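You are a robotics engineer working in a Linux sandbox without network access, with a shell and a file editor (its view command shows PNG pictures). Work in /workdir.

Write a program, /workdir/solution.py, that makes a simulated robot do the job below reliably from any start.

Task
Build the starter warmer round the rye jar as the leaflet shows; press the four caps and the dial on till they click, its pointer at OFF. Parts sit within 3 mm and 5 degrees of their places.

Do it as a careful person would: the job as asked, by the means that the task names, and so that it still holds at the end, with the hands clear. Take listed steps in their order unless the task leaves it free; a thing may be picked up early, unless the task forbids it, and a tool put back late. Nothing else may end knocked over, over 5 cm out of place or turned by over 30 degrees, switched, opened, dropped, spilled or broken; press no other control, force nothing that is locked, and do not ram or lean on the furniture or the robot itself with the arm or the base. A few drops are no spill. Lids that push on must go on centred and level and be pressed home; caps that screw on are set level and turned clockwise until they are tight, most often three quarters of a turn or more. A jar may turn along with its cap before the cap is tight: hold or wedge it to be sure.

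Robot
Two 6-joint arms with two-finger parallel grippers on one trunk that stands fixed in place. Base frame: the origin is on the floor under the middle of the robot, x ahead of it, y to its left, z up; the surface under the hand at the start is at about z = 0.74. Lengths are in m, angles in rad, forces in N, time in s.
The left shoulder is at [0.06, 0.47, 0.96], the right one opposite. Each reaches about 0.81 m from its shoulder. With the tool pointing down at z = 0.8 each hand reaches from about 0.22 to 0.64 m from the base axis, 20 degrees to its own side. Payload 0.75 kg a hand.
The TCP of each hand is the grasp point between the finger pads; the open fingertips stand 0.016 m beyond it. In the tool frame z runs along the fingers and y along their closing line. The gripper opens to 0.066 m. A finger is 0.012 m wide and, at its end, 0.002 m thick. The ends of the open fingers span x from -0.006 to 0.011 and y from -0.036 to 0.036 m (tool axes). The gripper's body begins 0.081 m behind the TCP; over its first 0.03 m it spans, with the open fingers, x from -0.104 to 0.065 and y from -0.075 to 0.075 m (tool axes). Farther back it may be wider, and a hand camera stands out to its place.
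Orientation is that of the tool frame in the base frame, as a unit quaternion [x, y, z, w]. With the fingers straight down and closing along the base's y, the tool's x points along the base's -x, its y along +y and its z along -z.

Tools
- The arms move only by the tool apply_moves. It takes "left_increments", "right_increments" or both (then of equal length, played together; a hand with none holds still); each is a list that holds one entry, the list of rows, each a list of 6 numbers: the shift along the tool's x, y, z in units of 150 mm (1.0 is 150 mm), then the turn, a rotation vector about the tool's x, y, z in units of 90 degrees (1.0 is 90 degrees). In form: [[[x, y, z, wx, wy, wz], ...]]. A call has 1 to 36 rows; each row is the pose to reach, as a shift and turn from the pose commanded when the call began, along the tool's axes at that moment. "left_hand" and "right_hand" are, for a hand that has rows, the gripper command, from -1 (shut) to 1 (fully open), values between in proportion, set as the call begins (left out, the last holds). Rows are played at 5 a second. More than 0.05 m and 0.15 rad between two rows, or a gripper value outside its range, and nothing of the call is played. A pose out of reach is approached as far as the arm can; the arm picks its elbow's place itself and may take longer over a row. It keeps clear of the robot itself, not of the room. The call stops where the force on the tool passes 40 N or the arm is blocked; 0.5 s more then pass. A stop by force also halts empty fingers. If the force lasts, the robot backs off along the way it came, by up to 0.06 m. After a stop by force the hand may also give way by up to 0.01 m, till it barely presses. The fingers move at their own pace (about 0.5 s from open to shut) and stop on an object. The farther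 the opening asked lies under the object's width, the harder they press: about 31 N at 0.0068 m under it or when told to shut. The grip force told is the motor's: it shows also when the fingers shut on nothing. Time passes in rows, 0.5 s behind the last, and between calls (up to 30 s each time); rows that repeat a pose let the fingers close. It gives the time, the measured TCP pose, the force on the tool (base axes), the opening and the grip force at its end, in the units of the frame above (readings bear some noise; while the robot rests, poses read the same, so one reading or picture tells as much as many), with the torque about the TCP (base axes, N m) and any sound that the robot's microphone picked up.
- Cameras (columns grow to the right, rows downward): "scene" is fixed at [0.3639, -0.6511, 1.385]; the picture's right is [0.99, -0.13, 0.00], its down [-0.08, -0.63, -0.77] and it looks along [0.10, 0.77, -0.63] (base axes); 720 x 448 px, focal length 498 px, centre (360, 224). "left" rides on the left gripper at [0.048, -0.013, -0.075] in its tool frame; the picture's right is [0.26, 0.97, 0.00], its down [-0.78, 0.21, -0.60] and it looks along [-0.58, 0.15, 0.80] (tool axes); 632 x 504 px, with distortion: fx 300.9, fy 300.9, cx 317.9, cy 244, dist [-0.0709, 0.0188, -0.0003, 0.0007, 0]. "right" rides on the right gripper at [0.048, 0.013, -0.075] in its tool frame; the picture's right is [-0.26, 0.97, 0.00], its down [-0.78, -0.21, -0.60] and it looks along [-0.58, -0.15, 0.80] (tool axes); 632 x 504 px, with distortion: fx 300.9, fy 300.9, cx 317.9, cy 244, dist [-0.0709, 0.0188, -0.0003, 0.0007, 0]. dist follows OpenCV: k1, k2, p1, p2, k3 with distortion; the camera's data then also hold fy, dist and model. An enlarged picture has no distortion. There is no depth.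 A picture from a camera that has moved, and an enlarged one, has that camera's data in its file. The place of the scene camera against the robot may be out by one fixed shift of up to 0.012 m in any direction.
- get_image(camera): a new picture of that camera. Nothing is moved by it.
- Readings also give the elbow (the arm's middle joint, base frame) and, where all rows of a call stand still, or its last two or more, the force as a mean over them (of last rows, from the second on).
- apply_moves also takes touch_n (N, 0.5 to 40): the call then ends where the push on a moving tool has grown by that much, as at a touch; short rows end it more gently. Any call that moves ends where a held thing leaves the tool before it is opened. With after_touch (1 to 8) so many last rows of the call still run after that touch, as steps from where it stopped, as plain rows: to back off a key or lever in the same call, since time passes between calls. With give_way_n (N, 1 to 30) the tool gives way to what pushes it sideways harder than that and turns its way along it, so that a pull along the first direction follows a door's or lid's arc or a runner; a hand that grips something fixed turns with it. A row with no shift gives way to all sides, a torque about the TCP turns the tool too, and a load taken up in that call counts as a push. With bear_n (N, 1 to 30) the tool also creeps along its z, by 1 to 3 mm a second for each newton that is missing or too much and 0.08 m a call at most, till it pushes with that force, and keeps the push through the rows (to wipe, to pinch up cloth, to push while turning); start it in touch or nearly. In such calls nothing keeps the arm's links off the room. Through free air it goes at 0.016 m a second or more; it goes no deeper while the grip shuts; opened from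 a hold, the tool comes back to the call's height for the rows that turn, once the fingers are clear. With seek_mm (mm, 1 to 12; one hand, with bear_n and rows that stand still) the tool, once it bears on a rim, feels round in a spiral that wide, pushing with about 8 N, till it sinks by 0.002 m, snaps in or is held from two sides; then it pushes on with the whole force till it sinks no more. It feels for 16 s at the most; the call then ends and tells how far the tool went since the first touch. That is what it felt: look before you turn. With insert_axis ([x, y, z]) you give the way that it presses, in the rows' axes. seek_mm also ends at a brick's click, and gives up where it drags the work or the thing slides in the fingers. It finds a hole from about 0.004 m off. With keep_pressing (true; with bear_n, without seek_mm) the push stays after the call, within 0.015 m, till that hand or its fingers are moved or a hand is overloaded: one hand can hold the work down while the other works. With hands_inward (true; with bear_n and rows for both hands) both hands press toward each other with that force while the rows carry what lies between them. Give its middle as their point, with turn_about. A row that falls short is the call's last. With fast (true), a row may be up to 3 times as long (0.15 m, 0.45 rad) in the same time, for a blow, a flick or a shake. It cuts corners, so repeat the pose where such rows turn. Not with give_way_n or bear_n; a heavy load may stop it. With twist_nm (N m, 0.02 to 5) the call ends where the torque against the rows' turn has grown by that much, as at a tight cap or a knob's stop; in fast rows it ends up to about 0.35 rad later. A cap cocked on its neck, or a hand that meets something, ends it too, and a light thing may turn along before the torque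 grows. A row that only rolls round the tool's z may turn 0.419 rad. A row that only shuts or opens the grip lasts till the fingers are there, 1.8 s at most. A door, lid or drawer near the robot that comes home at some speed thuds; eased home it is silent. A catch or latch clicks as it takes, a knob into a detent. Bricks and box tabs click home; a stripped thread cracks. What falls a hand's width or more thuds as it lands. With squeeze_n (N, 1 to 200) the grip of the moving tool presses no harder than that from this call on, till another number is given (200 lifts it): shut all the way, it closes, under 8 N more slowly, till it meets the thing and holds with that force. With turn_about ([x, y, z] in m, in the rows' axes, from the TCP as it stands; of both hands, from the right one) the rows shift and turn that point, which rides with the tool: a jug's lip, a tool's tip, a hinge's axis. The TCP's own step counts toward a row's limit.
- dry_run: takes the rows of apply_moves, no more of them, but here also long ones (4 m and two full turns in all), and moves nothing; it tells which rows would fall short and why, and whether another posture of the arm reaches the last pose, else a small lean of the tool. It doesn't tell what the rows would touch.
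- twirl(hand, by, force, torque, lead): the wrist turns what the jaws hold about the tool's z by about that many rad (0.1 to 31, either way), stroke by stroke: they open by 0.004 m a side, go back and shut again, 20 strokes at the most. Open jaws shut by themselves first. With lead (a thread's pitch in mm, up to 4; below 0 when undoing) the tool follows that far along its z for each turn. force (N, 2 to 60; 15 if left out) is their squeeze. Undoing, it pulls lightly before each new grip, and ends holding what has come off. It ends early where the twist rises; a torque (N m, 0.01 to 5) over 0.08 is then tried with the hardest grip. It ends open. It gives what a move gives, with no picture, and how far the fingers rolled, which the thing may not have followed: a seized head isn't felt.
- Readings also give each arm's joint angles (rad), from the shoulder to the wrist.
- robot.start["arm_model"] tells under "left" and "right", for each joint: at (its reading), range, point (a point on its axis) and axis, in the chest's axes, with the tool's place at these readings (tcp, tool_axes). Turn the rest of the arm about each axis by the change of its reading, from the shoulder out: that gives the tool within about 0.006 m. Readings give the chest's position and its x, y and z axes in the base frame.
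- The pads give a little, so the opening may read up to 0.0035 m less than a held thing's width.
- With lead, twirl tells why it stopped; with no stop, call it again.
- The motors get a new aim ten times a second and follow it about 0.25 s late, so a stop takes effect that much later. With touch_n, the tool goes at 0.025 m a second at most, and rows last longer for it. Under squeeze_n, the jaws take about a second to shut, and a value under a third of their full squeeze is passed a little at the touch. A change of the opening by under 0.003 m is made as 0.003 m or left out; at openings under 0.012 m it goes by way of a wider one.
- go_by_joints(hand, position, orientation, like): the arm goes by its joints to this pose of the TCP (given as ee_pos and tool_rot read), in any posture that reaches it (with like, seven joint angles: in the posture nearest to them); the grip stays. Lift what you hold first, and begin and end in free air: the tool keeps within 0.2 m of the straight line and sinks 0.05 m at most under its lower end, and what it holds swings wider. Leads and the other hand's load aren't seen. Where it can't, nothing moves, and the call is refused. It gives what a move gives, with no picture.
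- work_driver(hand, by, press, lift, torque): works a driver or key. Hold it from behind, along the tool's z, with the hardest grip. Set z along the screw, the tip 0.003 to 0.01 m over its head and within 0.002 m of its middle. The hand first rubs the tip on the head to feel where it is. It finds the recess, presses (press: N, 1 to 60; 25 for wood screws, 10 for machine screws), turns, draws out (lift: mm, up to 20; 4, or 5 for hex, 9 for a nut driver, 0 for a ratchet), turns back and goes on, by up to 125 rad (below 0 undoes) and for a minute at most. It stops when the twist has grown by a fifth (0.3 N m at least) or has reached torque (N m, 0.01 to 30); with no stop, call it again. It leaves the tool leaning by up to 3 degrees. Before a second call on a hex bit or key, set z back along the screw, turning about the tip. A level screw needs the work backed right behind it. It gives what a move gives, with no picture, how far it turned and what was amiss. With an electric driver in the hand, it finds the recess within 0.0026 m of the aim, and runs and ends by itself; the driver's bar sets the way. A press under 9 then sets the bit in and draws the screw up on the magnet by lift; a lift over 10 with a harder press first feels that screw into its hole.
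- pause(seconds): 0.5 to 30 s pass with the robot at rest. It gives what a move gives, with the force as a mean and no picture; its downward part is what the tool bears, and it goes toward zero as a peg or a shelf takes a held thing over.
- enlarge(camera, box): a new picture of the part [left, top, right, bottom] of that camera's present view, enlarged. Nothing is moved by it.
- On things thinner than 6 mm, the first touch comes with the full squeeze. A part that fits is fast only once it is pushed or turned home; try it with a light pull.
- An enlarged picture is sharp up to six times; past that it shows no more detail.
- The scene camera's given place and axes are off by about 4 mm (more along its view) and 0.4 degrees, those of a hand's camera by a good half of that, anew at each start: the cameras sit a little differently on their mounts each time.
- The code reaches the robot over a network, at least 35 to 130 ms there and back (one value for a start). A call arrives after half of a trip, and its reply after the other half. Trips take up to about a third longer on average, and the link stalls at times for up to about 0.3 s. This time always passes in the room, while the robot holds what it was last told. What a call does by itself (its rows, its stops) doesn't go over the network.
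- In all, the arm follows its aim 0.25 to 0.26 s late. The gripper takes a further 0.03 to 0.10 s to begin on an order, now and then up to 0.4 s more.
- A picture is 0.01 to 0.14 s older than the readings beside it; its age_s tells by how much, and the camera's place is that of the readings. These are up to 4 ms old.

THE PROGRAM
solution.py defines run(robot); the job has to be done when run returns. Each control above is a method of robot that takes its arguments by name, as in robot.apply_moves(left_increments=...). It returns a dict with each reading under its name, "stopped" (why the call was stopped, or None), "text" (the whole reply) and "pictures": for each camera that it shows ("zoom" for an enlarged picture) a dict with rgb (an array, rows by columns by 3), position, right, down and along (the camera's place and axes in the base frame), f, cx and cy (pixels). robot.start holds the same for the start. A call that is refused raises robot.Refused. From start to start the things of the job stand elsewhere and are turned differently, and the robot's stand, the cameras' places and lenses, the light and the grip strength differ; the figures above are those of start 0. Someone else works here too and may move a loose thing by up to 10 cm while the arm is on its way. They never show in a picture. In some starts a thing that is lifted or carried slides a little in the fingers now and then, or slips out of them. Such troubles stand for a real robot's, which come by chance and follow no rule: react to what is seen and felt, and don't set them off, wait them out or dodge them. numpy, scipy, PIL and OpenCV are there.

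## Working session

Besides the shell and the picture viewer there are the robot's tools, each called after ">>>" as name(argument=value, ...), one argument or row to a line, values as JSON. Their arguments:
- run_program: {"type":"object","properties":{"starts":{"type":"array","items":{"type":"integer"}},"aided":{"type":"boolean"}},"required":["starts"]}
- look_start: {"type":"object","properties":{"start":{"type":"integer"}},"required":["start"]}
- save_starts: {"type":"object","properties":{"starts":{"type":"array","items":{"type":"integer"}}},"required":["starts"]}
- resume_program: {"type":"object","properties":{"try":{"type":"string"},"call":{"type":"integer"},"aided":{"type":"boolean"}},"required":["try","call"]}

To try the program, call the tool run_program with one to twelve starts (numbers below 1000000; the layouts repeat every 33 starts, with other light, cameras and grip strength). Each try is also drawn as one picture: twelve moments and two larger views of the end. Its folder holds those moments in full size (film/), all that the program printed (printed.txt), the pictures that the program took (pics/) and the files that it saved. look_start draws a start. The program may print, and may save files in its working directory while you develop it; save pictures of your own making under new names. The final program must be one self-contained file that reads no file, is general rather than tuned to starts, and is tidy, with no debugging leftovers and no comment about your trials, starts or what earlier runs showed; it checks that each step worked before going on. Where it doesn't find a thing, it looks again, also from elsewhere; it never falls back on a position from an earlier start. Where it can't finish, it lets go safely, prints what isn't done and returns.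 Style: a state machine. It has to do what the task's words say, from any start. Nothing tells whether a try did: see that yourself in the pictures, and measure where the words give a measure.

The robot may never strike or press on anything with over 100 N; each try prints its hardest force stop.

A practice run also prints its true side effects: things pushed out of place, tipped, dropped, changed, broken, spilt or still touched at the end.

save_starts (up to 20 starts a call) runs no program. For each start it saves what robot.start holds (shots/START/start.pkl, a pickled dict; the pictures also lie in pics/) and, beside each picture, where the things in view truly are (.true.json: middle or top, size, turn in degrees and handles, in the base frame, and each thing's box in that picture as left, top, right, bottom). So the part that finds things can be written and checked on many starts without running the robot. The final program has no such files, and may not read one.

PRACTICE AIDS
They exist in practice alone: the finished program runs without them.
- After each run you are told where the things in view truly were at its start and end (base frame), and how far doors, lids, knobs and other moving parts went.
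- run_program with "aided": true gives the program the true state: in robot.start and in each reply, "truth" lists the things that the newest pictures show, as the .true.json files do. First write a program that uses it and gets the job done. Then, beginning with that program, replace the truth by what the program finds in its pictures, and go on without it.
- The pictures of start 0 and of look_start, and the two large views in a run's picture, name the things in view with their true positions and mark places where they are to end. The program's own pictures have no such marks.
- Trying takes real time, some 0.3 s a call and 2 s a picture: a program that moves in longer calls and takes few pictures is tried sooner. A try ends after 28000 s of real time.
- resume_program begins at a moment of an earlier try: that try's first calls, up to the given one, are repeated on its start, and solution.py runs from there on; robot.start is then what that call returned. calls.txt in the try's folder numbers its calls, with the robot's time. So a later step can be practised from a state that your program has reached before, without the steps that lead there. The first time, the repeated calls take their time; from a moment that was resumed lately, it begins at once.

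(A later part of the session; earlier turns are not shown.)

```bash
cd /workdir; cat src/a_head.py src/f_plan.py
```

```text
"""Builds the starter warmer round the rye jar, in the leaflet's order.

Lengths are in metres and angles in radians. A pose is a 4 x 4 matrix in the robot's base frame.
"""
import itertools
import re
from dataclasses import dataclass
from functools import lru_cache, partial

import cv2
import numpy as np
from scipy.optimize import least_squares
from scipy.spatial import ConvexHull
from scipy.spatial.transform import Rotation

cv2.setNumThreads(1)

MM = 0.001
DEG = np.pi / 180
UP = np.array([0.0, 0.0, 1.0])
TABLE = 0.74


class Setback(Exception):
    """A step did not work; the state machine decides whether to try it again."""


class Lost(Setback):
    """A thing is not where it was taken to be."""

    def __init__(self, thing, how):
        super().__init__(f"the {thing.name} {how}")
        self.thing = thing


# ---------------------------------------------------------------- poses

def rot(vector):
    return cv2.Rodrigues(np.asarray(vector, float))[0]


def rotvec(matrix):
    return Rotation.from_matrix(matrix).as_rotvec()


def pose(turn=np.eye(3), place=(0, 0, 0)):
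    result = np.eye(4)
    result[:3, :3], result[:3, 3] = turn, place
    return result


def flat(x=0.0, y=0.0, z=0.0, yaw=0.0):
    return pose(rot([0, 0, yaw]), (x, y, z))


def inverse(frame):
    return pose(frame[:3, :3].T, -frame[:3, :3].T @ frame[:3, 3])


def twist(six):
    return pose(rot(six[3:]), six[:3])


def untwist(frame):
    return np.r_[frame[:3, 3], rotvec(frame[:3, :3])]


def carry(frame, points):
    return np.asarray(points) @ frame[:3, :3].T + frame[:3, 3]


def raised(frame, height):
    return flat(z=height) @ frame


def yaw_of(frame):
    return np.arctan2(frame[1, 0] - frame[0, 1], frame[0, 0] + frame[1, 1])


def level(frame, z=None):
    """A pose without its lean, at its own height or another."""
    return flat(*frame[:2, 3], frame[2, 3] if z is None else z, yaw_of(frame))


def lean_of(frame):
    return np.arccos(np.clip(frame[2, 2], -1, 1))


def wrap(angle, period=2 * np.pi):
    return (angle + period / 2) % period - period / 2


def unit(vectors):
    return vectors / (np.linalg.norm(vectors, axis=-1, keepdims=True) + 1e-12)


def apart(a, b):
    """Distance between two poses, seen from above."""
    return np.linalg.norm(a[:2, 3] - b[:2, 3])


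def pointing_down(place, yaw, tilt=0.0):
    """Tool pose whose camera faces along yaw; tilt swings the fingers that way too."""
    return pose(rot([0, 0, yaw]) @ np.diag([-1.0, 1.0, -1.0]) @ rot([0, -tilt, 0]), place)


# ---------------------------------------------------------------- solids

class Solid:
    """A convex body that can stand in the way of the hand or of a line of sight."""

    def __init__(self, corners):
        self.corners = np.asarray(corners, float)
        self.planes = np.unique(ConvexHull(self.corners).equations.round(7), axis=0)

    def at(self, frame):
        moved = object.__new__(Solid)
        normals = self.planes[:, :3] @ frame[:3, :3].T
        moved.corners = carry(frame, self.corners)
        moved.planes = np.c_[normals, self.planes[:, 3] - normals @ frame[:3, 3]]
        return moved

    def gap(self, points):
        """How far each point lies outside, at the least."""
        return (points @ self.planes[:, :3].T + self.planes[:, 3]).max(-1)

    def skin(self, spacing=0.008):
        """Points over its surface."""
        triangles = self.corners[ConvexHull(self.corners).simplices]
        count = int(np.linalg.norm(np.ptp(self.corners, axis=0)) / spacing) + 1
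        shares = np.array([(a, b, count - a - b) for a in range(count + 1) for b in range(count + 1 - a)]) / count
        points = (shares @ triangles).reshape(-1, 3)
        return np.vstack([self.corners, points[np.unique((points / spacing).round(), axis=0, return_index=True)[1]]])

    def hides(self, eye, points, margin):
        normals, start = self.planes[:, :3], self.planes[:, :3] @ eye + self.planes[:, 3] - margin
        rate = (points - eye) @ normals.T
        cross = -start / np.where(abs(rate) < 1e-12, 1e-12, rate)
        enter = np.where(rate < 0, cross, 0).max(-1)
        leave = np.where(rate >= 0, cross, 1).min(-1)
        return np.maximum(enter, 0) < np.minimum(leave, 1)


class Shape:
    """A convex body as a camera sees it against its background."""

    def __init__(self, corners):
        hull = ConvexHull(corners)
        pairs = np.array([(face, other, *np.delete(hull.simplices[face], k)) for face, others in enumerate(hull.neighbors)
                          for k, other in enumerate(others) if other > face])
        self.planes, self.ends, self.middle = hull.equations[pairs[:, :2]], corners[pairs[:, 2:]], corners.mean(0)

    def silhouette(self, eye, spacing=0.002, graze=0.0):
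        """Rows of point and tangent along the rim, with the body on the left, less the faces that the eye grazes."""
        facing = self.planes @ np.r_[eye, 1] > graze
        ends = self.ends[facing[:, 0] != facing[:, 1]]
        backward = (np.cross(ends[:, 1] - ends[:, 0], self.middle - ends[:, 0]) * (eye - ends[:, 0])).sum(1) < 0
        ends[backward] = ends[backward, ::-1]
        return np.vstack([np.zeros((0, 6))] + [segment(a, b, max(1, round(np.linalg.norm(b - a) / spacing))) for a, b in ends])


def block(x0, x1, y0, y1, z0, z1):
    return Solid([(x, y, z) for x in (x0, x1) for y in (y0, y1) for z in (z0, z1)])


def slab(half_x, half_y, z0, z1):
    return block(-half_x, half_x, -half_y, half_y, z0, z1)


def lathe(*profile, facets=48):
    """The corners of a round body, from pairs of radius and height."""
    return np.vstack([arc(radius, z, facets)[:, :3] for radius, z in profile])


def drum(radius, z0, z1):
    return Solid(lathe((radius, z0), (radius, z1), facets=16))


def segment(start, end, count):
    """Rows of point and tangent along a line."""
    start, end = np.array(start, float), np.array(end, float)
    shares = (np.arange(count)[:, None] + 0.5) / count
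    return np.c_[start + shares * (end - start), np.tile(unit(end - start), (count, 1))]


def rectangle(x0, x1, y0, y1, z, trim, spacing):
    """Rows along the sides of a level rectangle without its corners, anticlockwise from above."""
    sides = (((x0 + trim, y0), (x1 - trim, y0)), ((x1, y0 + trim), (x1, y1 - trim)),
             ((x1 - trim, y1), (x0 + trim, y1)), ((x0, y1 - trim), (x0, y0 + trim)))
    return np.vstack([segment((*a, z), (*b, z), max(2, round(np.hypot(*np.subtract(a, b)) / spacing)))
                      for a, b in sides])


def square(half, z, trim, spacing, x=0.0, y=0.0):
    return rectangle(x - half, x + half, y - half, y + half, z, trim, spacing)


def arc(radius, z, count=48, x=0.0, y=0.0):
    """Rows round a level circle, anticlockwise from above."""
    turns = 2 * np.pi * (np.arange(count) + 0.5) / count
    cos, sin = np.cos(turns), np.sin(turns)
    return np.c_[x + radius * cos, y + radius * sin, np.full(count, z), -sin, cos, np.zeros(count)]


# ---------------------------------------------------------------- planning

SOCKET_DEPTH = 0.0205
SHOULDERS = Post.shoulder - SOCKET_DEPTH  # how high the frame lies over the base
TOWER = slab(0.061, 0.061, 0, SHOULDERS + 0.02)
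HOVER = 0.018  # how high over its way in a part is first held
DRAG_STEP = 0.01
RUBBING = 0.08  # how far from its middle, on the whole, the base rubs on the table
WORTH_A_DRAG = 2.5  # the least gain in cost for which a thing is dragged
LEAST_BEND = 0.56  # the elbow's reading at the longest reach that leaves room to correct


@dataclass(eq=False)
class Seat:
    """A part's place on the base."""
    kind: type
    place: np.ndarray
    rise: float  # how far the part goes in
    period: float  # the turn after which the part fits again; 0 if it fits at any turn
    part: Thing = None  # what has been put there
    clicked: bool = False
    done: bool = False  # whether that sits as it should

    @property
    def slack(self):
        """How high a part may stand and yet count as in, or as ready to be pressed."""
        return self.rise - 0.004 if self.kind.clicks else 0.003

    def targets(self, base):
        turns = np.arange(0, 2 * np.pi - 1e-6, self.period or 15 * DEG)
        return [(0.0, base @ self.place @ flat(yaw=yaw)) for yaw in turns]


def leaflet_steps():
    """The seats of the leaflet's steps 2 to 9. Within a step the order is free."""
    return [[Seat(Dial, flat(0.035, -0.093, 0.001, QUARTER), 0.011, 2 * np.pi)],
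            [Seat(Plate, flat(z=MM), 0.003, 0)],
            [Seat(Jar, flat(z=MM + Plate.height), 0.0, 0)],
            [Seat(Post, flat(x, y, -SOCKET_DEPTH), SOCKET_DEPTH, QUARTER) for x, y in CORNERS],
            [Seat(Pane, flat(yaw=k * QUARTER) @ flat(0, 0.05, MM), SHOULDERS - MM, np.pi) for k in range(4)],
            [Seat(Frame, flat(z=SHOULDERS), Post.height - Post.shoulder, QUARTER)],
            [Seat(Cap, flat(x, y, SHOULDERS + Frame.height), 0.008, 0) for x, y in CORNERS],
            [Seat(Lid, flat(z=SHOULDERS + Frame.height - 0.0058), 0.006, QUARTER)]]


@dataclass
class Plan:
    """One arm's way to take a part and put it somewhere."""
    cost: float
    arm: Arm
    part: Thing
    hold: np.ndarray  # the tool's pose in the part's frame
    target: np.ndarray  # the part's pose at the end


@dataclass
class Drag:
    """One arm's way to slide the base, or a rack, over the table by a handle."""
    arm: Arm
    thing: Thing
    handle: Thing
    hold: np.ndarray  # the tool's pose in the handle's frame
    path: list  # the thing's poses on the way
    in_the_way: list  # the parts that have to be put aside first


def standing_off(kind, hold):
    """The hold drawn back along the fingers till their tips are well over the part."""
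    return hold @ flat(z=(kind.height - kind.lowest + 0.016) / hold[2, 2])


def strain(arm, tools, opening, solids):
    """How awkward some tool poses are for an arm; endless where it cannot take them or would touch something."""
    postures = []
    for tool in tools:
        postures.append(arm.solve(tool))
        if postures[-1] is None or postures[-1][2] < LEAST_BEND or abs(postures[-1] - postures[-2:][0]).max() > 1:
            return np.inf
    postures = np.array(postures)
    bulk = np.vstack([arm.bulk(joints, hand_balls(opening)) for joints in postures])
    if clearance(bulk, solids) < 0.0005:
        return np.inf
    tight = max(0.0, 1 - clearance(bulk + [0, 0, 0.007, 0], solids) / 0.008)
    stretched, straight = max(0.0, 1.0 - postures[:, 2].min()), max(0.0, 0.7 - postures[:, 4].min())
    near_end = max(0.0, abs(postures[:, 5]).max() - 2.6)
    mishaps = sum(apart(tools[0], tool) < 0.025 and np.linalg.norm(untwist(inverse(tool) @ tools[0])[3:]) < 0.22 for tool in arm.mishaps)
    return (4 * tight + 12 * stretched ** 2 + 20 * (straight ** 2 + near_end) + 0.05 * (postures[0, [3, 5]] ** 2).sum()
            + 1.5 * mishaps)


def ways_to_take(bench, parts, care=1.0, further=(), without=()):
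    """Yields the cost, part, arm and hold of each way to take one of some parts, after the cost of its tilt alone."""
    kind, obstacles = type(parts[0]), [bench.obstacles(part, *without) + list(further) for part in parts]
    tilts = range(kind.tilts[0], kind.tilts[1] + 1, 5)
    for tilting, degrees in sorted((care * (degrees / 15) ** 2 + excess(-degrees, 20, 8), degrees) for degrees in tilts):
        for (part, solids), arm, hold in itertools.product(zip(parts, obstacles), bench.arms, kind.holds(degrees)):
            tools = part.frame @ hold, raised(part.frame @ hold, part.lift), part.frame @ standing_off(kind, hold)
            yield tilting, tilting + strain(arm, tools, kind.opening(), solids), part, arm, hold


def cost_to_take(bench, part, further=(), without=()):
    """The least cost of taking a part, with some further solids in the way or without some things."""
    least = np.inf
    for tilting, taking, *_ in ways_to_take(bench, [part], 1.0, further, without):
        if tilting >= least:
            break
        least = min(least, taking)
    return least


def hindered(bench, part, by, further=(), without=()):
    """Whether a part costs more by so much to take with some further solids about than without some things."""
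    return cost_to_take(bench, part, further) > cost_to_take(bench, part, without=without) + by


def best_plan(bench, parts, targets, seat=None, limit=np.inf):
    """The easiest way for either arm to put one of some parts at one of some poses, or None.

    The targets are pairs of a cost and a pose, the cheapest first; they lie on the table unless a seat is given.
    """
    best, known, rise = None, {}, seat.rise if seat else 0.0
    solids = bench.obstacles(*parts[:1] * (len(parts) == 1))
    for tilting, taking, part, arm, hold in ways_to_take(bench, parts, 1.0 if seat else 0.4):
        if tilting + targets[0][0] >= limit:
            break
        for cost, target in targets:
            if taking + cost >= limit:
                break
            end = target @ hold
            key = arm.name, (end.round(4) + 0.0).tobytes()
            if key not in known:
                known[key] = strain(arm, [raised(end, up) for up in (rise + HOVER, rise / 2, 0)], part.opening(), solids)
            if taking + cost + known[key] < limit:
                limit = taking + cost + known[key]
                best = Plan(limit, arm, part, hold, target)
    return best


class Floor:
    """How far each spot of the table lies from the clutter, and from each of some groups of solids."""

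    def __init__(self, bench, groups):
        self.grid = grid = bench.clutter.grid
        free = [~np.any([grid.covered(solid) for solid in group], 0) for group in groups]
        self.maps = np.array([bench.clutter.distance + 0.005] + [
            (cv2.distanceTransform(cells.astype("u1"), cv2.DIST_L2, 5) - 0.5) * grid.cell for cells in free])

    def room(self, points):
        """The least distance of each set of points from the clutter and from each group."""
        column, row = np.moveaxis(np.clip(self.grid.cells(points), 0, np.array(self.maps.shape[:0:-1]) - 1), -1, 0)
        return self.maps[:, row, column].min(-1)


def reaches(bench, places):
    """How far some places lie from the left and from the right shoulder."""
    return [np.linalg.norm(places[..., :2] - arm.shoulder[:2], axis=-1) for arm in bench.arms]


def excess(length, easy, unit_of_cost):
    return (np.maximum(length - easy, 0) / unit_of_cost) ** 2


def placed(poses, points):
    """Points of a thing, seen from above, at each of some rows of x, y and yaw."""
    spots = (poses[..., :1] + 1j * poses[..., 1:2]) + np.exp(1j * poses[..., 2:]) * (points[:, 0] + 1j * points[:, 1])
    return np.stack([spots.real, spots.imag], -1)


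def awkwardness(bench, thing, poses, shielded, slack=1.0):
    """What it would cost to work with the base, or a rack, at some rows of x, y and yaw.

    The left hand has to reach over the base's far wall, and to fit between the near wall and the trunk. At a rack it
    gains reach only by tilting along the slots. A rack has to end near where it stood, but may stray for a while from
    parts that it shields from the hands.
    """
    if isinstance(thing, Base):
        left, right = reaches(bench, poses)
        far_wall = np.sort(reaches(bench, placed(poses, CORNERS))[0])[..., 2]
        return (excess(left, 0.49, 0.018) + excess(far_wall, 0.535, 0.005) + excess(-poses[..., 0], -0.34, 0.007)
                + 8 * np.log1p(excess(right, 0.57, 0.022) / 8))
    feet = carry(inverse(thing.frame), [rider.frame[:3, 3] for rider in thing.riders])
    slots = placed(poses, feet)
    tilted = np.minimum(*(reaches(bench, placed(poses, feet + (sway, 0, 0)))[0] for sway in (-0.08, 0.08)))
    cost = excess(reaches(bench, slots)[0].max(-1), thing.easy_reach, 0.012) + excess(tilted.max(-1), thing.easy_reach, 0.003)
    for part in shielded:
        wanted = max(0.19, min(apart(part.frame, rider.frame) for rider in thing.riders) + 0.02)
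        cost = cost + 20 * (np.linalg.norm(slots - part.frame[:2, 3], axis=-1).min(-1) < wanted)
    off = np.maximum(np.linalg.norm(poses[..., :2] - thing.home[:2, 3], axis=-1) / 0.04,
                     abs(wrap(poses[..., 2] - yaw_of(thing.home))) / (17 * DEG))
    return cost + (3 if shielded else 1000) * (off > slack)


def trails(thing, grip):
    """The rows of x, y and yaw that a thing goes through, step by step, when a point of it is led along various curves.

    The base is too heavy to be turned by the fingers, so it trails; a rack turns with the hand.
    """
    heading, bend = np.array(list(itertools.product(np.arange(0, 360, 10) * DEG, (-12, -6, 0, 6, 12)))).T
    lever = grip - complex(*thing.solids[0].corners.mean(0)[:2])
    yaw, rows = yaw_of(thing.frame) + 0 * bend, []
    point = complex(*thing.frame[:2, 3]) + grip * np.exp(1j * yaw)
    for step in range(28):
        way = DRAG_STEP * np.exp(1j * (heading + bend * DRAG_STEP * step))
        trailing = (way * np.conj(lever * np.exp(1j * yaw))).imag / (RUBBING ** 2 + abs(lever) ** 2)
        point, yaw = point + way, yaw + (trailing if isinstance(thing, Base) else bend * DRAG_STEP / 2)
        middle = point - grip * np.exp(1j * yaw)
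        rows.append(np.c_[middle.real, middle.imag, yaw])
    return np.stack(rows, 1)


def plan_drag(bench, thing, stuck=()):
    """A drag that brings the base, or a rack, within easier reach, or None. What is stuck cannot be put aside."""
    now = np.array([*thing.frame[:2, 3], yaw_of(thing.frame)])
    near = [part for part in bench.loose() if apart(part.frame, thing.frame) < 0.3 and part not in stuck]
    shielded = [part for part in near if thing is not bench.base and isinstance(part, (Dial, Plate, Jar))
                and hindered(bench, part, 9, without=[thing] + thing.riders)]
    best, limit = None, awkwardness(bench, thing, now, shielded, 1.1) - WORTH_A_DRAG
    if limit < 0:
        return None
    others = [other for other in bench.things if other is not thing and not bench.carrier(other)]
    floor, solids = Floor(bench, [other.bodies() for other in others]), bench.obstacles(thing, *thing.riders)
    tolls = np.array([np.inf] + [1.0 if other in bench.loose() and other not in stuck else np.inf for other in others])
    low, high = thing.solids[0].corners.min(0), thing.solids[0].corners.max(0)
    rim = rectangle(low[0], high[0], low[1], high[1], 0, -0.004, 0.012)
    margins = np.minimum(0.012, floor.room(placed(now, rim)) - 0.003)[:, None, None]

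    @lru_cache(maxsize=None)
    def pulls(x, y):
        paths = trails(thing, complex(x, y))
        blocked = np.logical_or.accumulate(floor.room(placed(paths, rim)) < margins, -1)
        costs = awkwardness(bench, thing, paths, shielded) + np.where(blocked, tolls[:, None, None], 0).sum(0)
        return paths, blocked, costs + 6 * DRAG_STEP * np.arange(paths.shape[1])

    for tilting, taking, handle, arm, hold in ways_to_take(bench, [thing] if thing is bench.base else thing.riders, 0.2):
        if taking >= limit:
            continue
        inward = inverse(thing.frame) @ handle.frame @ hold
        paths, blocked, costs = pulls(*carry(inward, handle.pinch(hold))[:2].round(2))
        for curve in np.argsort(costs.min(1))[:12]:
            steps = costs[curve].argmin()
            if taking + costs[curve, steps] >= limit:
                break
            path = [flat(x, y, thing.floor, yaw) for x, y, yaw in paths[curve, steps::-2][::-1]]
            cost = taking + costs[curve, steps] + strain(arm, [step @ inward for step in [thing.frame] + path], handle.opening(), solids)
            if cost < limit:
                limit, best = cost, Drag(arm, thing, handle, hold, path, list(itertools.compress(others, blocked[1:, curve, steps])))
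    if best:
        moved = [solid.at(best.path[-1] @ inverse(thing.frame)) for each in [thing] + thing.riders for solid in each.bodies()]
        best.in_the_way += [part for part in near if part not in best.in_the_way and apart(part.frame, best.path[-1]) < 0.25
                            and hindered(bench, part, 7, moved)]
    return best


def free_spots(bench, part, cost_at, count, keep_off=()):
    """Some good places on the table for a part, well apart; each is a list of pairs of cost and pose, variously turned."""
    floor = Floor(bench, [bench.bodies(part) + list(keep_off)])
    room = floor.maps.min(0) - part.skin()[:, 0].max()
    costs = cost_at(floor.grid.points(TABLE)) + excess(-room, -0.045, 0.02) + 1000 * (room < 0.012)
    spots = []
    for score, row, column in floor.grid.peaks(-costs, count, 0.03):
        turns = np.array([0, 1, -1, 2, -2, 3, -3, 4, -4, 5, -5, 6, -6, 8, -8, 10, -10, 12]) * 15 * DEG
        poses = [flat(floor.grid.xs[column], floor.grid.ys[row], TABLE, yaw_of(part.frame) + turn) for turn in turns]
        spots.append([(-score, spot) for spot in poses if score > -1000 and floor.room(carry(spot, part.skin())).min() > 0.008])
    return [spot for spot in spots if spot]


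def spots_for(bench, arm, part, count, keep_off=()):
    """Free places near a part that lie within an arm's easy reach."""
    def cost_at(places):
        reach = reaches(bench, places)[bench.arms.index(arm)]
        return excess(reach, 0.53, 0.04) + excess(-reach, -0.33, 0.02) + 4 * np.linalg.norm(places - part.frame[:3, 3], axis=-1)

    return free_spots(bench, part, cost_at, count, keep_off)


def cheapest_first(targets):
    return sorted(targets, key=lambda target: target[0])


def plan_aside(bench, part, keep_off, base):
    """A way to put a part off some solids and, if there is room, well away from where the base is to stand; or None."""
    for reach in (0.15, 0.12, 0.07):
        solids = keep_off + [drum(reach, 0, MM).at(base)]
        targets = [target for arm in bench.arms for spot in spots_for(bench, arm, part, 8, solids) for target in spot]
        plan = targets and best_plan(bench, [part], cheapest_first(targets))
        if plan:
            return plan


def plan_unloading(bench, arm, keep_off):
    """The pose on the table, off some solids, at which an arm most easily stands the part that it holds."""
    part, solids = arm.load, bench.obstacles(arm.load)
    targets = [(cost + strain(arm, [raised(target, up) @ arm.hold for up in (HOVER, 0)], part.opening(), solids), target)
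               for spot in spots_for(bench, arm, part, 6, keep_off) for cost, target in spot]
    if not any(cost < np.inf for cost, _ in targets):
        raise Setback(f"there is no free place for the {part.name}")
    return cheapest_first(targets)[0][1]


def plan_access(bench, parts):
    """A way to put aside a loose part that keeps the hands from one of some parts, or None."""
    for part, other in itertools.product(parts, bench.loose()):
        if other is not part and apart(part.frame, other.frame) < 0.2 and cost_to_take(bench, part, without=[other]) < np.inf:
            plan = plan_aside(bench, other, [drum(0.15, 0, MM).at(part.frame)], bench.base.frame)
            if plan and cost_to_take(bench, part) == np.inf:
                return plan


def plan_relay(bench, parts, seat, limit):
    """A way to stand a part on the table where it is easier to take to its seat, with either arm; or None."""
    part, best = min(parts, key=lambda part: abs(part.frame[1, 3])), None
    start, nearer = part.frame, bench.nearer(part.frame)
    shared = free_spots(bench, part, lambda places: excess(np.maximum(*reaches(bench, places)), 0.55, 0.03), 7)
    for spot in shared + spots_for(bench, nearer, part, 4):
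        first = best_plan(bench, [part], [(0.0, target) for _, target in spot], limit=limit)
        if first:
            part.frame = first.target
            second = best_plan(bench, [part], seat.targets(bench.base.frame), seat, limit - first.cost)
            part.frame = start
            if second:
                best, limit = first, first.cost + second.cost - 0.5
    return best


def plan_righting(bench, part):
    """A way to tip a toppled part a quarter turn toward upright or else to lay it where that can be done; or None."""
    def tipped(spots):
        return cheapest_first((cost + toll, spot @ resting(part.upright, part.tip - QUARTER + lean * DEG) @ inverse(part.attitude))
                              for cost, spot in spots for lean, toll in ((10, 0), (20, 1), (30, 6)))

    spots = cheapest_first((cost, spot @ flat(yaw=yaw)) for arm in bench.arms for (cost, spot), *_ in spots_for(bench, arm, part, 12)
                           for yaw in np.arange(8) * 45 * DEG)
    if part.tip > QUARTER:
        part.frame = min((part.frame @ flat(yaw=yaw) for yaw in np.arange(6) * 30 * DEG),
                         key=lambda frame: cost_to_take(bench, type(part)(frame), without=[part]))
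    if cost_to_take(bench, part) == np.inf:
        return plan_access(bench, [part])
    start, plan = part.frame, spots and best_plan(bench, [part], tipped(spots))
    for cost, spot in spots:
        if not plan:
            part.frame = spot
            onward = best_plan(bench, [part], tipped([(cost, spot)]))
            part.frame = start
            plan = onward and best_plan(bench, [part], [(cost, spot)])
    return plan
```

```bash
cd /workdir; cat src/g_hands.py src/h_job.py | cut -c1-400 | head -300
```

```text
# ---------------------------------------------------------------- handling

# Where a part is aimed, in millimetres off its seat, at each try to get it in.
TRIES = ((0, 0), (0, 0), (2, 0), (-1, 1.7), (-1, -1.7))
STANDING = (0.005, 0.005, 0.0015, 0.004, 0.004, 0.05)  # how far from its expected pose a thing on the table may show
ALONG_PADS = np.array([1, 0, 1, 0, 1, 0])  # the tool's twists in which a held part can slide
JOLTED = np.array([1, 1, 3, 2, 2, 1])  # how much more play a held part has once it has borne on something


class Hands:
    """Picks parts up and puts them down, each time guided by the hand's own camera."""

    def __init__(self, bench):
        self.bench, self.robot = bench, bench.robot

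    # ---- looking from close by

    def sight(self, arm, thing):
        """Measures a thing from close by; returns its pose as this posture of the arm shows it.

        Of a part in a rack, the rack tells where its foot is and its own top how it leans.
        """
        bench, carrier = self.bench, self.bench.carrier(thing)
        view = bench.picture(arm, np.vstack([solid.corners for solid in thing.bodies()]), 0.015)
        outline, guess, spread = above(thing.outline, thing.crown), thing.frame, STANDING
        if carrier is bench.base:
            spread = np.r_[STANDING[:3], thing.stray[3:5], STANDING[5]]
        elif carrier:
            slot, spread = inverse(carrier.frame) @ thing.frame, thing.stance
            guess = self.accept(carrier, search(view, carrier.outline, carrier.frame, STANDING, bench.screens(carrier))) @ slot
        return self.accept(thing, search(view, outline, guess, spread, bench.screens(thing)))

    def accept(self, thing, found):
        """Takes on a fit as a thing's pose, unless too little of the thing is in view to tell."""
        self.robot.note("sight", thing.name, untwist(inverse(thing.frame) @ found.frame) * 1e3, round(found.support, 2), found.count)
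        if found.sought < 17:
            return thing.frame
        if found.support < thing.sure:
            raise Lost(thing, "is not where it was")
        thing.move(found.frame if thing in self.bench.base.riders else level(found.frame, thing.frame[2, 3]))
        return found.frame

    def sight_load(self, arm, view, jolted=False):
        """Measures how the part lies in the fingers, in which it may have slid down or, once jolted, up."""
        part, fingers = arm.load, view.fingers
        arm.check_hold()
        hold = arm.first_hold @ twist(untwist(inverse(arm.first_hold) @ arm.hold) * ALONG_PADS)
        view.fingers = [] if part.flush else fingers
        found = search(view, joined((part.outline, inverse(hold), ())), view.tool, part.play * JOLTED ** jolted,
                       lift=0.012 if jolted else -0.008)
        view.fingers = fingers
        self.robot.note("hold", untwist(inverse(view.tool) @ found.frame) * 1e3, round(found.support, 2), found.count)
        if found.support > 0.35:
            arm.hold = hold @ inverse(found.frame) @ view.tool
        part.frame = view.tool @ inverse(arm.hold)

    def sight_assembly(self, view, without):
        """Measures the base by the marks on it that matter most and show well; returns its pose as this picture shows it."""
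        base = self.bench.base
        for kinds, enough in (((Frame,), 35), ((Base, Post, Frame, Jar), 25)):
            found = search(view, self.bench.marks(kinds, without), base.frame, [0.003, 0.003, 0.0015, 0.003, 0.003, 0.008])
            if found.count >= enough and found.support >= 0.35:
                self.robot.note("base", untwist(inverse(base.frame) @ found.frame) * 1e3, round(found.support, 2), found.count, len(kinds))
                base.move(level(found.frame, BASE_TOP))
                return found.frame
        self.robot.note("base unseen", round(found.support, 2), found.count)
        if found.sought > 70:
            raise Lost(base, "is not where it was")
        return base.frame

    # ---- taking

    def grasp(self, arm, part, hold):
        """Shuts the fingers on a part, looking at it on the way down and once more before they close."""
        self.bench.travel(arm, arm.solve(part.frame @ standing_off(type(part), hold)), part.opening())
        seen = self.sight(arm, part)
        arm.shift(seen @ standing_off(type(part), hold) @ flat(z=0.006))
        arm.shift(part.gripped(seen) @ hold @ flat(z=-0.014), stride=0.01)
        if arm.glide(part.gripped(seen) @ hold, np.zeros(3), gate=0.007) > 0.003:
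            raise Lost(part, "is in the way of the fingers")
        astray = untwist(inverse(part.gripped(self.sight(arm, part)) @ hold) @ arm.tool)
        if np.hypot(*astray[:2]) > 0.004:
            raise Setback(f"the fingers are not round the middle of the {part.name}")
        arm.grip(0)
        self.robot.note("grip", astray * 1e3, arm.opening * 1e3)
        if abs(arm.opening - part.width + 0.001) > 0.004 or arm.opening < 0.0007:
            raise Lost(part, "is not between the fingers")
        arm.load = part
        arm.hold = arm.first_hold = hold @ twist(astray * ALONG_PADS)

    def lift(self, arm, height):
        """Takes the held part straight up, and out of what it stood in."""
        arm.shift(raised(arm.tool, height), stride=0.008)
        self.bench.lifted(arm.load)

    def let_go(self, arm):
        """Opens the fingers and draws them back till they are clear of the part."""
        part = arm.load
        clear = arm.tool @ inverse(arm.hold) @ standing_off(type(part), arm.hold)
        arm.grip(part.opening())
        arm.load = None
        arm.shift(clear, stride=0.01)

    def withdraw(self, arm):
        """Draws an empty hand back from among the things."""
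        if clearance(arm.bulk(arm.joints, hand_balls(WIDEST)), self.bench.obstacles()) < 0.015:
            arm.grip(min(arm.opening + 0.008, WIDEST))
            path = [arm.drawn_in(arm.tool @ flat(z=-back)) for back in np.arange(1, 7) * 0.01]
            arm.pursue([joints for joints in path if joints is not None] or [arm.joints])

    # ---- putting

    def poise(self, arm, rim):
        """Brings the held part in line with a pose, a little above it."""
        height = max((arm.tool @ inverse(arm.hold))[2, 3] - rim[2, 3], 0.014)
        arm.shift(raised(rim, height) @ arm.hold, stride=0.005)
        arm.glide(raised(rim, 0.008) @ arm.hold, inverse(arm.hold)[:3, 3])

    def lower(self, arm, target, rise, past=0.002):
        """Eases the held part down to a pose, the last of the way inside something; returns how far it falls short."""
        return arm.glide(raised(target, -past) @ arm.hold, inverse(arm.hold)[:3, 3], gate=rise + past + 0.001) - past

    def set_down(self, arm, target):
        """Stands the held part on the table or in its rack, and lets go."""
        part, rise = arm.load, (RACK_TOP - RACK_FLOOR) * arm.load.racked
        self.bench.travel(arm, arm.solve(raised(target, rise + HOVER) @ arm.hold))
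        self.sight_load(arm, self.bench.picture(arm))
        for offset in TRIES:
            self.poise(arm, raised(target, rise))
            if self.lower(arm, target @ flat(*np.multiply(offset, MM)), rise) < 0.005:
                part.frame = level(arm.tool @ inverse(arm.hold), part.floor)
                return self.let_go(arm)
        raise Setback(f"the {part.name} does not go down")

    def put_back(self, arm, origin, rack):
        """Stands the held part where it came from or, if that fails, on a free spot."""
        part = arm.load
        try:
            self.set_down(arm, origin)
        except Setback:
            if rack or arm.load is None or not arm.has_hold():
                raise
            self.set_down(arm, plan_unloading(self.bench, arm, [drum(0.03, 0, MM).at(origin)]))
        if rack:
            rack.riders.append(part)

    def abandon(self, arm):
        """Lowers what a hand still holds straight down till it bears on something, and lets go."""
        if arm.load:
            height = (arm.tool @ inverse(arm.hold))[2, 3] - TABLE
            path = [arm.drawn_in(raised(arm.tool, -depth)) for depth in np.linspace(0, height + 0.008, MOST_ROWS - 6)]
            arm.drive(arm.aims_along([joints for joints in path if joints is not None] or [arm.joints]), touching=True, touch_n=8)
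            self.let_go(arm)

    def enter(self, arm, seat, target):
        """Lowers the held part into a seat that guides it, feeling for the way where it lands on a rim; tells whether it is in."""
        part, short = arm.load, self.lower(arm, target, seat.rise)
        if short > seat.slack and part.sturdy and part.racked:
            arm.grip(None)
            self.sight_load(arm, self.bench.picture(arm), jolted=True)
            short = self.lower(arm, target, seat.rise)
            self.robot.note("again", short * 1e3)
        for width in (0.002, 0.004):
            if short > seat.slack and not arm.clicked and part.sturdy:
                arm.seek(width)
                short = (arm.tool @ inverse(arm.hold))[2, 3] - target[2, 3]
                self.robot.note("seek", untwist(inverse(target) @ arm.tool @ inverse(arm.hold)) * 1e3)
        self.robot.note("down", short * 1e3, arm.force)
        if short < seat.slack and not (part.sturdy or part.clicks):
            self.sight_load(arm, self.bench.picture(arm), jolted=True)
            self.robot.note("in", untwist(inverse(target) @ part.frame) * 1e3)
            return part.frame[2, 3] - target[2, 3] < seat.slack + 0.002 and lean_of(part.frame) < 5 * DEG
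        return short < seat.slack or arm.clicked

    def land(self, arm, target):
        """Lowers the held part on a seat that does not guide it; tells whether it stands well there."""
        return self.lower(arm, target, 0.0, past=0.0) < 0.003 and apart(arm.tool @ inverse(arm.hold), target) < 0.0013

    def insert(self, arm, seat, place):
        """Carries the held part over its seat and puts it in, looking at both before each try."""
        part, bench = arm.load, self.bench
        bench.travel(arm, arm.solve(raised(bench.base.frame @ place, seat.rise + HOVER) @ arm.hold))
        for count, offset in enumerate((None,) + TRIES):
            view = bench.picture(arm)
            self.sight_load(arm, view, jolted=count > 1)
            target = self.sight_assembly(view, part) @ place
            if offset:
                if self.enter(arm, seat, target @ flat(*np.multiply(offset, MM))) if seat.rise else self.land(arm, target):
                    part.frame = bench.base.frame @ place
                    return
                depth = target[2, 3] + seat.rise - (arm.tool @ inverse(arm.hold))[2, 3]
                arm.shift(raised(arm.tool, 0.004 + max(depth, 0)), stride=0.008)
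            self.poise(arm, raised(target, seat.rise))
        raise Setback(f"the {part.name} does not go into its place")

    def press(self, arm):
        """Presses the held part down as hard as the grip allows, unless it has clicked already, and eases off."""
        if not arm.clicked:
            arm.bear(10, 15)
        arm.grip(None)

    def push(self, arm, part):
        """Presses a part that has just been let go harder, with the shut fingertips on its top."""
        start, heights = arm.tool, carry(arm.tool, PAD)[:, 2]
        tip = PAD[heights < heights.min() + 0.0005].mean(0)
        goal = flat(*carry(self.sight(arm, part), part.height * UP) - carry(start, tip)) @ start
        arm.grip(0)
        arm.shift(raised(goal, 0.009), stride=0.006)
        arm.glide(raised(goal, -0.003), tip, gate=0.007)
        arm.bear(10, 15, 20, 25, 30)
        arm.shift(start, stride=0.006, touching=True)
        arm.grip(part.opening())

    def misfit(self, arm, seat):
        """Measures a part that has been let go; returns its shift and turn from its seat."""
        part, bench = seat.part, self.bench
        place = inverse(bench.base.frame) @ part.frame
        base = self.sight_assembly(bench.picture(arm), part)
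        view = bench.picture(arm, np.vstack([solid.corners for solid in part.bodies()]), 0.015)
        outline = above(part.outline, part.crown)
        found = search(view, outline, part.turned(base @ place, [view]), part.stray, bench.screens(part), lift=0.008)
        error = untwist(level(inverse(base @ seat.place) @ found.frame))
        error[3], error[5] = lean_of(found.frame), wrap(error[5], seat.period) if seat.period else 0
        self.robot.note("check", error * 1e3, round(found.support, 2), found.count)
        if found.support < 0.35:
            raise Lost(part, "is not in its place")
        part.frame = bench.base.frame @ inverse(base) @ found.frame
        return error

    # ---- dragging

    def drag(self, drag):
        """Slides the base, or a rack, over the table leg by leg.

        The hand turns as the base is seen to turn, and aims ahead by as much as the arm gives under its pull.
        """
        arm, thing, bench = drag.arm, drag.thing, self.bench
        self.grasp(arm, drag.handle, drag.hold)
        inward = inverse(thing.frame) @ drag.handle.frame @ drag.hold
        pivot, astray, give = flat(*carry(inward, drag.handle.pinch(drag.hold))), 0.0, np.zeros(2)
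        for count, step in enumerate(drag.path + drag.path[-1:] * 2 * (thing is bench.base)):
            goal = step @ pivot @ flat(yaw=astray) @ inverse(pivot) @ inward
            if count >= len(drag.path) and apart(arm.tool, goal) < 0.004:
                break
            goal = goal if arm.line(arm.tool, flat(*give) @ goal) is None else flat(*give) @ goal
            arm.shift(goal, stride=0.006, touching=True)
            thing.move(level(arm.tool @ inverse(inward), thing.floor))
            if thing is bench.base:
                give = 0.8 * np.clip(goal[:2, 3] - arm.tool[:2, 3], -0.02, 0.02)
                view = bench.picture(arm)
                guesses = [thing.frame @ pivot @ flat(yaw=yaw) @ inverse(pivot) for yaw in (0, -0.08, 0.08)]
                found = max((fit([view], Base.outline, guess, [0.005, 0.005, 0.002, 0.01, 0.01, 0.1], COARSE) for guess in guesses),
                            key=lambda found: found.count)
                if found.support > 0.5:
                    thing.move(level(found.frame, BASE_TOP))
                    astray = wrap(yaw_of(thing.frame) - yaw_of(step))
                    astray -= np.clip(2 * astray, -0.06, 0.06)
                self.robot.note("drag", untwist(inverse(step) @ thing.frame) * 1e3, round(found.support, 2), arm.force, arm.opening * 1e3)
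            if not arm.has_hold() or abs(astray) > 0.2:
                raise Lost(thing, "does not follow the hand")
        self.let_go(arm)


# ---------------------------------------------------------------- the job

MOST_SETBACKS = 20
MOST_DRAGS = 9
MOST_ASIDES = 20
EASY = 4.0  # the cost up to which a direct way is taken without a thought of handing the part on


class Job:
    """The state machine. Each state does one thing and returns the next state."""

    def __init__(self, robot):
        self.robot, self.bench = robot, Bench(robot)
        self.hands, self.steps = Hands(self.bench), leaflet_steps()
        self.seat = self.plan = None  # the seat being filled, and the way being taken
        self.onward = self.arrange  # the state that had a part put aside
        self.origin = None  # where the part in the hand came from: its pose and what it stood in
        self.drags, self.asides = 0, 0  # how many drags there were, and how many parts were put aside
        self.stuck = []  # the parts not to be put aside any more
        self.trouble, self.setbacks = None, 0
        self.troubles = Setback, robot.Refused, ValueError, IndexError  # the last two from a picture that shows too little

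    def run(self, state):
        while state:
            self.robot.state(self, state)
            try:
                state = state()
            except self.troubles as trouble:
                print(f"Setback: {trouble}.")
                self.trouble, self.setbacks = trouble, self.setbacks + 1
                if self.plan:
                    self.plan.arm.mishaps.append(self.plan.arm.tool)
                state = self.recover if self.setbacks <= MOST_SETBACKS else self.finish

    def seats(self):
```

View /workdir/runs/042_start31/film.png

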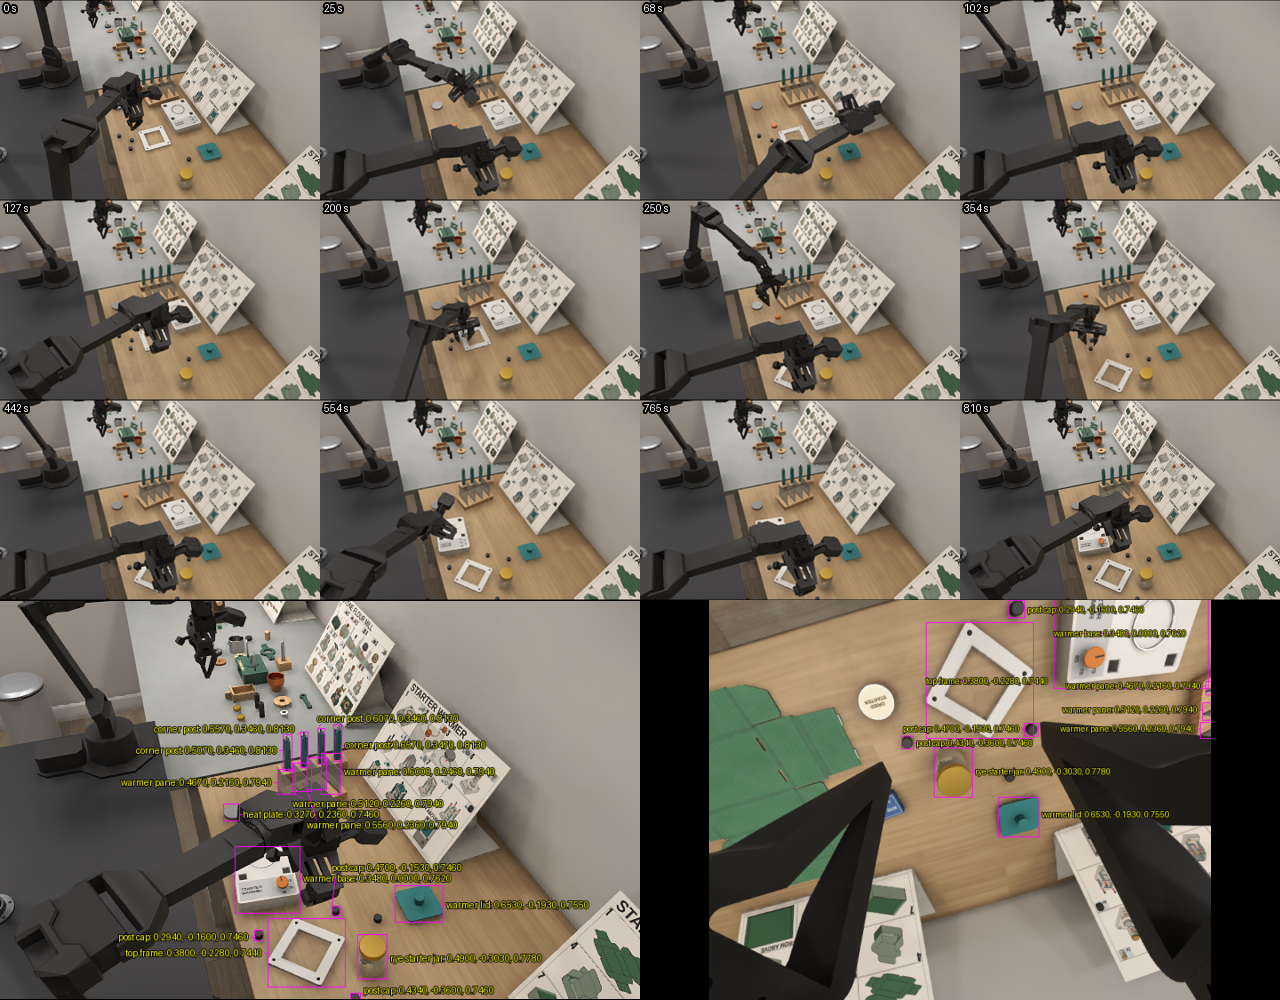

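```bash
cd /workdir; sed -n 37,260p src/h_job.py; grep -n "" runs/042_start31/trace.txt | sed -n '/@4[0-3][0-9] .*choose/,/@480/p' | cut -c1-260 | head -60
```

```text
    def seats(self):
        return [seat for step in self.steps for seat in step]

    # ---- getting ready

    def calibrate(self):
        bench = self.bench
        for arm in (bench.right, bench.left):
            bench.learn_wood(arm, bench.overview(arm, [(0.42, 0.05 * arm.side)]))
        bench.search_base()
        bench.calibrate(len(BASE_POSTURES))
        return self.survey

    def survey(self):
        """Finds all things; while some are missing, it looks from further places."""
        bench, views = self.bench, []
        for shift in ((0, 0), (0.06, 0.07), (-0.05, -0.08)):
            for arm in bench.arms:
                new = bench.overview(arm, np.add(SURVEY_SPOTS[arm.name], shift))
                bench.learn_wood(arm, new)
                views += new
            missing = bench.take_stock(views)
            if not missing:
                return self.arrange
        raise Setback("not found: " + ", ".join(missing))

    def arrange(self):
        """Step 1: stands the racks and the base where the hands can work, with what is in the way put aside."""
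        bench, self.seat, self.onward = self.bench, None, self.arrange
        racks = [rack for rack in bench.all(PostRack) + bench.all(PaneRack) if rack.riders]
        for thing in racks + [bench.base] * all(isinstance(part, (Dial, Plate)) for part in bench.base.riders):
            self.plan = self.drags < MOST_DRAGS and plan_drag(bench, thing, self.stuck)
            if self.plan and not self.plan.in_the_way:
                return self.drag
            if self.plan:
                part, path = self.plan.in_the_way[0], self.plan.path
                swept = [solid.at(step) for step in path for solid in thing.solids]
                self.plan = plan_aside(bench, part, swept, path[-1] if thing is bench.base else bench.base.frame)
                self.stuck += [] if self.plan else [part]
                return self.pick if self.plan else self.arrange
        return self.clear

    def drag(self):
        self.drags += 1
        self.hands.drag(self.plan)
        return self.arrange

    def clear(self):
        """Moves away what the walls would shut in, and measures the base anew if it has moved."""
        bench = self.bench
        if apart(bench.base.frame, bench.stands[-1]) > 0.01:
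            bench.calibrate(4)
        for part in bench.loose():
            if isinstance(part, (Frame, Cap, Lid, Toppled)) and part not in self.stuck and apart(part.frame, bench.base.frame) < 0.2 and hindered(bench, part, 4, [TOWER.at(bench.base.frame)]):
                self.plan = plan_aside(bench, part, [], bench.base.frame)
                self.stuck.append(part)
                if self.plan:
                    return self.pick
        return self.choose

    # ---- one part after the other

    def choose(self):
        """Takes up the leaflet's next step: its farthest seat first, with the part that is easiest to bring."""
        bench, self.onward = self.bench, self.choose
        step = next((step for step in self.steps if not all(seat.done for seat in step)), None)
        if step is None:
            return self.finish
        for part in bench.all(Toppled):
            self.seat, self.plan = None, plan_righting(bench, part)
            if self.plan:
                return self.pick
            if all(other in bench.base.riders for other in bench.all(part.upright)) and part.upright is step[0].kind:
                raise Lost(part, "cannot be stood up")
        seats = sorted((seat for seat in step if not seat.done),
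                       key=lambda seat: (not seat.part, -reaches(bench, (bench.base.frame @ seat.place)[:, 3])[0]))
        for seat in seats:
            parts = [seat.part] if seat.part else [part for part in bench.all(seat.kind) if part not in bench.base.riders]
            self.seat, self.plan = seat, best_plan(bench, parts, seat.targets(bench.base.frame), seat)
            if not (seat.kind.racked or seat.part or self.plan and self.plan.cost < EASY):
                relay = plan_relay(bench, parts, seat, self.plan.cost - 2 if self.plan else np.inf)
                if relay:
                    self.seat, self.plan = None, relay
            if self.plan:
                return self.reseat if seat.part else self.pick
        self.seat, self.plan = None, plan_access(bench, parts)
        if self.plan:
            return self.pick
        raise Lost(parts[0], "cannot be brought to its place")

    def pick(self):
        arm, part = self.plan.arm, self.plan.part
        self.asides += not self.seat
        if self.asides > MOST_ASIDES:
            return self.finish
        self.hands.grasp(arm, part, self.plan.hold)
        self.origin = part.frame, self.bench.carrier(part)
        self.hands.lift(arm, part.lift)
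        return self.insert if self.seat else self.put_aside

    def put_aside(self):
        self.hands.set_down(self.plan.arm, self.plan.target)
        if isinstance(self.plan.part, Toppled):
            self.bench.relocate(self.plan.part)
        return self.onward

    def insert(self):
        arm, seat, base = self.plan.arm, self.seat, self.bench.base
        turn = yaw_of(inverse(base.frame @ seat.place) @ self.plan.target)
        arm.clicked = False
        self.hands.insert(arm, seat, seat.place @ flat(yaw=turn - (wrap(turn, seat.period) if seat.period else 0)))
        seat.part = arm.load
        base.riders.append(seat.part)
        return self.press if seat.kind.clicks else self.release

    def press(self):
        self.hands.press(self.plan.arm)
        return self.release

    def release(self):
        self.hands.let_go(self.plan.arm)
        self.seat.clicked = self.seat.kind.clicks and self.plan.arm.clicked
        return self.check

    def check(self):
        """Looks at how a part sits; of a cap that has clicked and not come off again, that tells enough."""
        seat, base = self.seat, self.bench.base
        if seat.period or not seat.clicked:
            x, y, z, lean, _, turn = self.hands.misfit(self.plan.arm, seat)
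            astray = np.hypot(x, y) > seat.kind.leeway or z > max(seat.slack, seat.kind.leeway) or lean > 3.5 * DEG
            if abs(turn) > 3 * DEG or astray and not seat.clicked:
                raise Setback(f"the {seat.kind.name} does not sit right")
            if seat.kind.clicks and not seat.clicked:
                return self.push
        offset = inverse(base.frame @ seat.place) @ seat.part.frame
        seat.part.frame = base.frame @ seat.place @ (flat(yaw=yaw_of(offset)) if seat.rise else level(offset, 0.0))
        seat.done = True
        return self.choose

    def push(self):
        arm, seat = self.plan.arm, self.seat
        self.hands.push(arm, seat.part)
        seat.clicked = arm.clicked
        if not seat.clicked:
            raise Setback(f"the {seat.kind.name} has not clicked")
        return self.check

    def reseat(self):
        """Takes hold of a part that does not sit right: to turn and press it, or to lift it and put it in anew."""
        arm, seat, part = self.plan.arm, self.seat, self.seat.part
        self.hands.grasp(arm, part, self.plan.hold)
        arm.clicked = seat.clicked
        if not part.clicks or not seat.clicked and apart(part.frame, self.bench.base.frame @ seat.place) > 0.0025:
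            seat.part = None
            self.hands.lift(arm, seat.rise + 0.008)
            return self.insert
        if seat.period:
            turn = yaw_of(inverse(part.frame) @ self.bench.base.frame @ seat.place)
            arm.shift(arm.tool @ inverse(arm.hold) @ flat(yaw=turn) @ arm.hold)
        return self.press

    # ---- when something has gone wrong, and at the end

    def free_hands(self):
        """Puts back what a hand holds and draws both hands clear; returns a part that has slipped out, if any."""
        bench, fallen = self.bench, None
        for arm in bench.arms:
            part = arm.load
            if part and not arm.has_hold():
                arm.load = None
                if not isinstance(self.plan, Drag):
                    fallen, part.frame = part, level(arm.tool @ inverse(arm.hold), part.floor)
                    bench.lifted(part)
            elif part and (part is bench.base or bench.carrier(part)):
                self.hands.let_go(arm)
            elif part:
                self.hands.put_back(arm, *self.origin)
            self.hands.withdraw(arm)
        return fallen

    def recover(self):
        """Frees the hands and looks for what is lost; what slipped out over its rack or its seat is sought there first."""
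        bench, seat = self.bench, self.seat
        fallen = self.free_hands()
        if not bench.clutter:
            return self.calibrate
        if fallen and seat and apart(fallen.frame, bench.base.frame @ seat.place) < 0.01:
            seat.part, fallen.frame = fallen, level(fallen.frame, (bench.base.frame @ seat.place)[2, 3])
            bench.base.riders.append(fallen)
            self.plan.arm.grip(fallen.opening())
            return self.check
        lost = fallen or getattr(self.trouble, "thing", None)
        if fallen and fallen.racked and apart(fallen.frame, self.origin[0]) < 0.01:
            fallen.frame = self.origin[0]
            self.origin[1].riders.append(fallen)
        elif lost:
            for seat in self.seats():
                if seat.part is lost:
                    seat.part, seat.done = None, False
                    bench.lifted(lost)
            bench.relocate(bench.carrier(lost) or lost)
        return self.arrange

    def finish(self):
        """Leaves the hands empty and clear, and tells what is not done."""
        last = [partial(action, arm) for action in (self.hands.abandon, self.bench.park) for arm in self.bench.arms]
        for action in [self.free_hands] + last:
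            try:
                action()
            except self.troubles as trouble:
                print(f"While clearing the hands: {trouble}.")
        left = [seat.kind.name for seat in self.seats() if not seat.done]
        print("Not done: " + ", ".join(left) + "." if left else "The warmer is built.")


def run(robot):
    job = Job(robot)
    job.run(job.calibrate)
```

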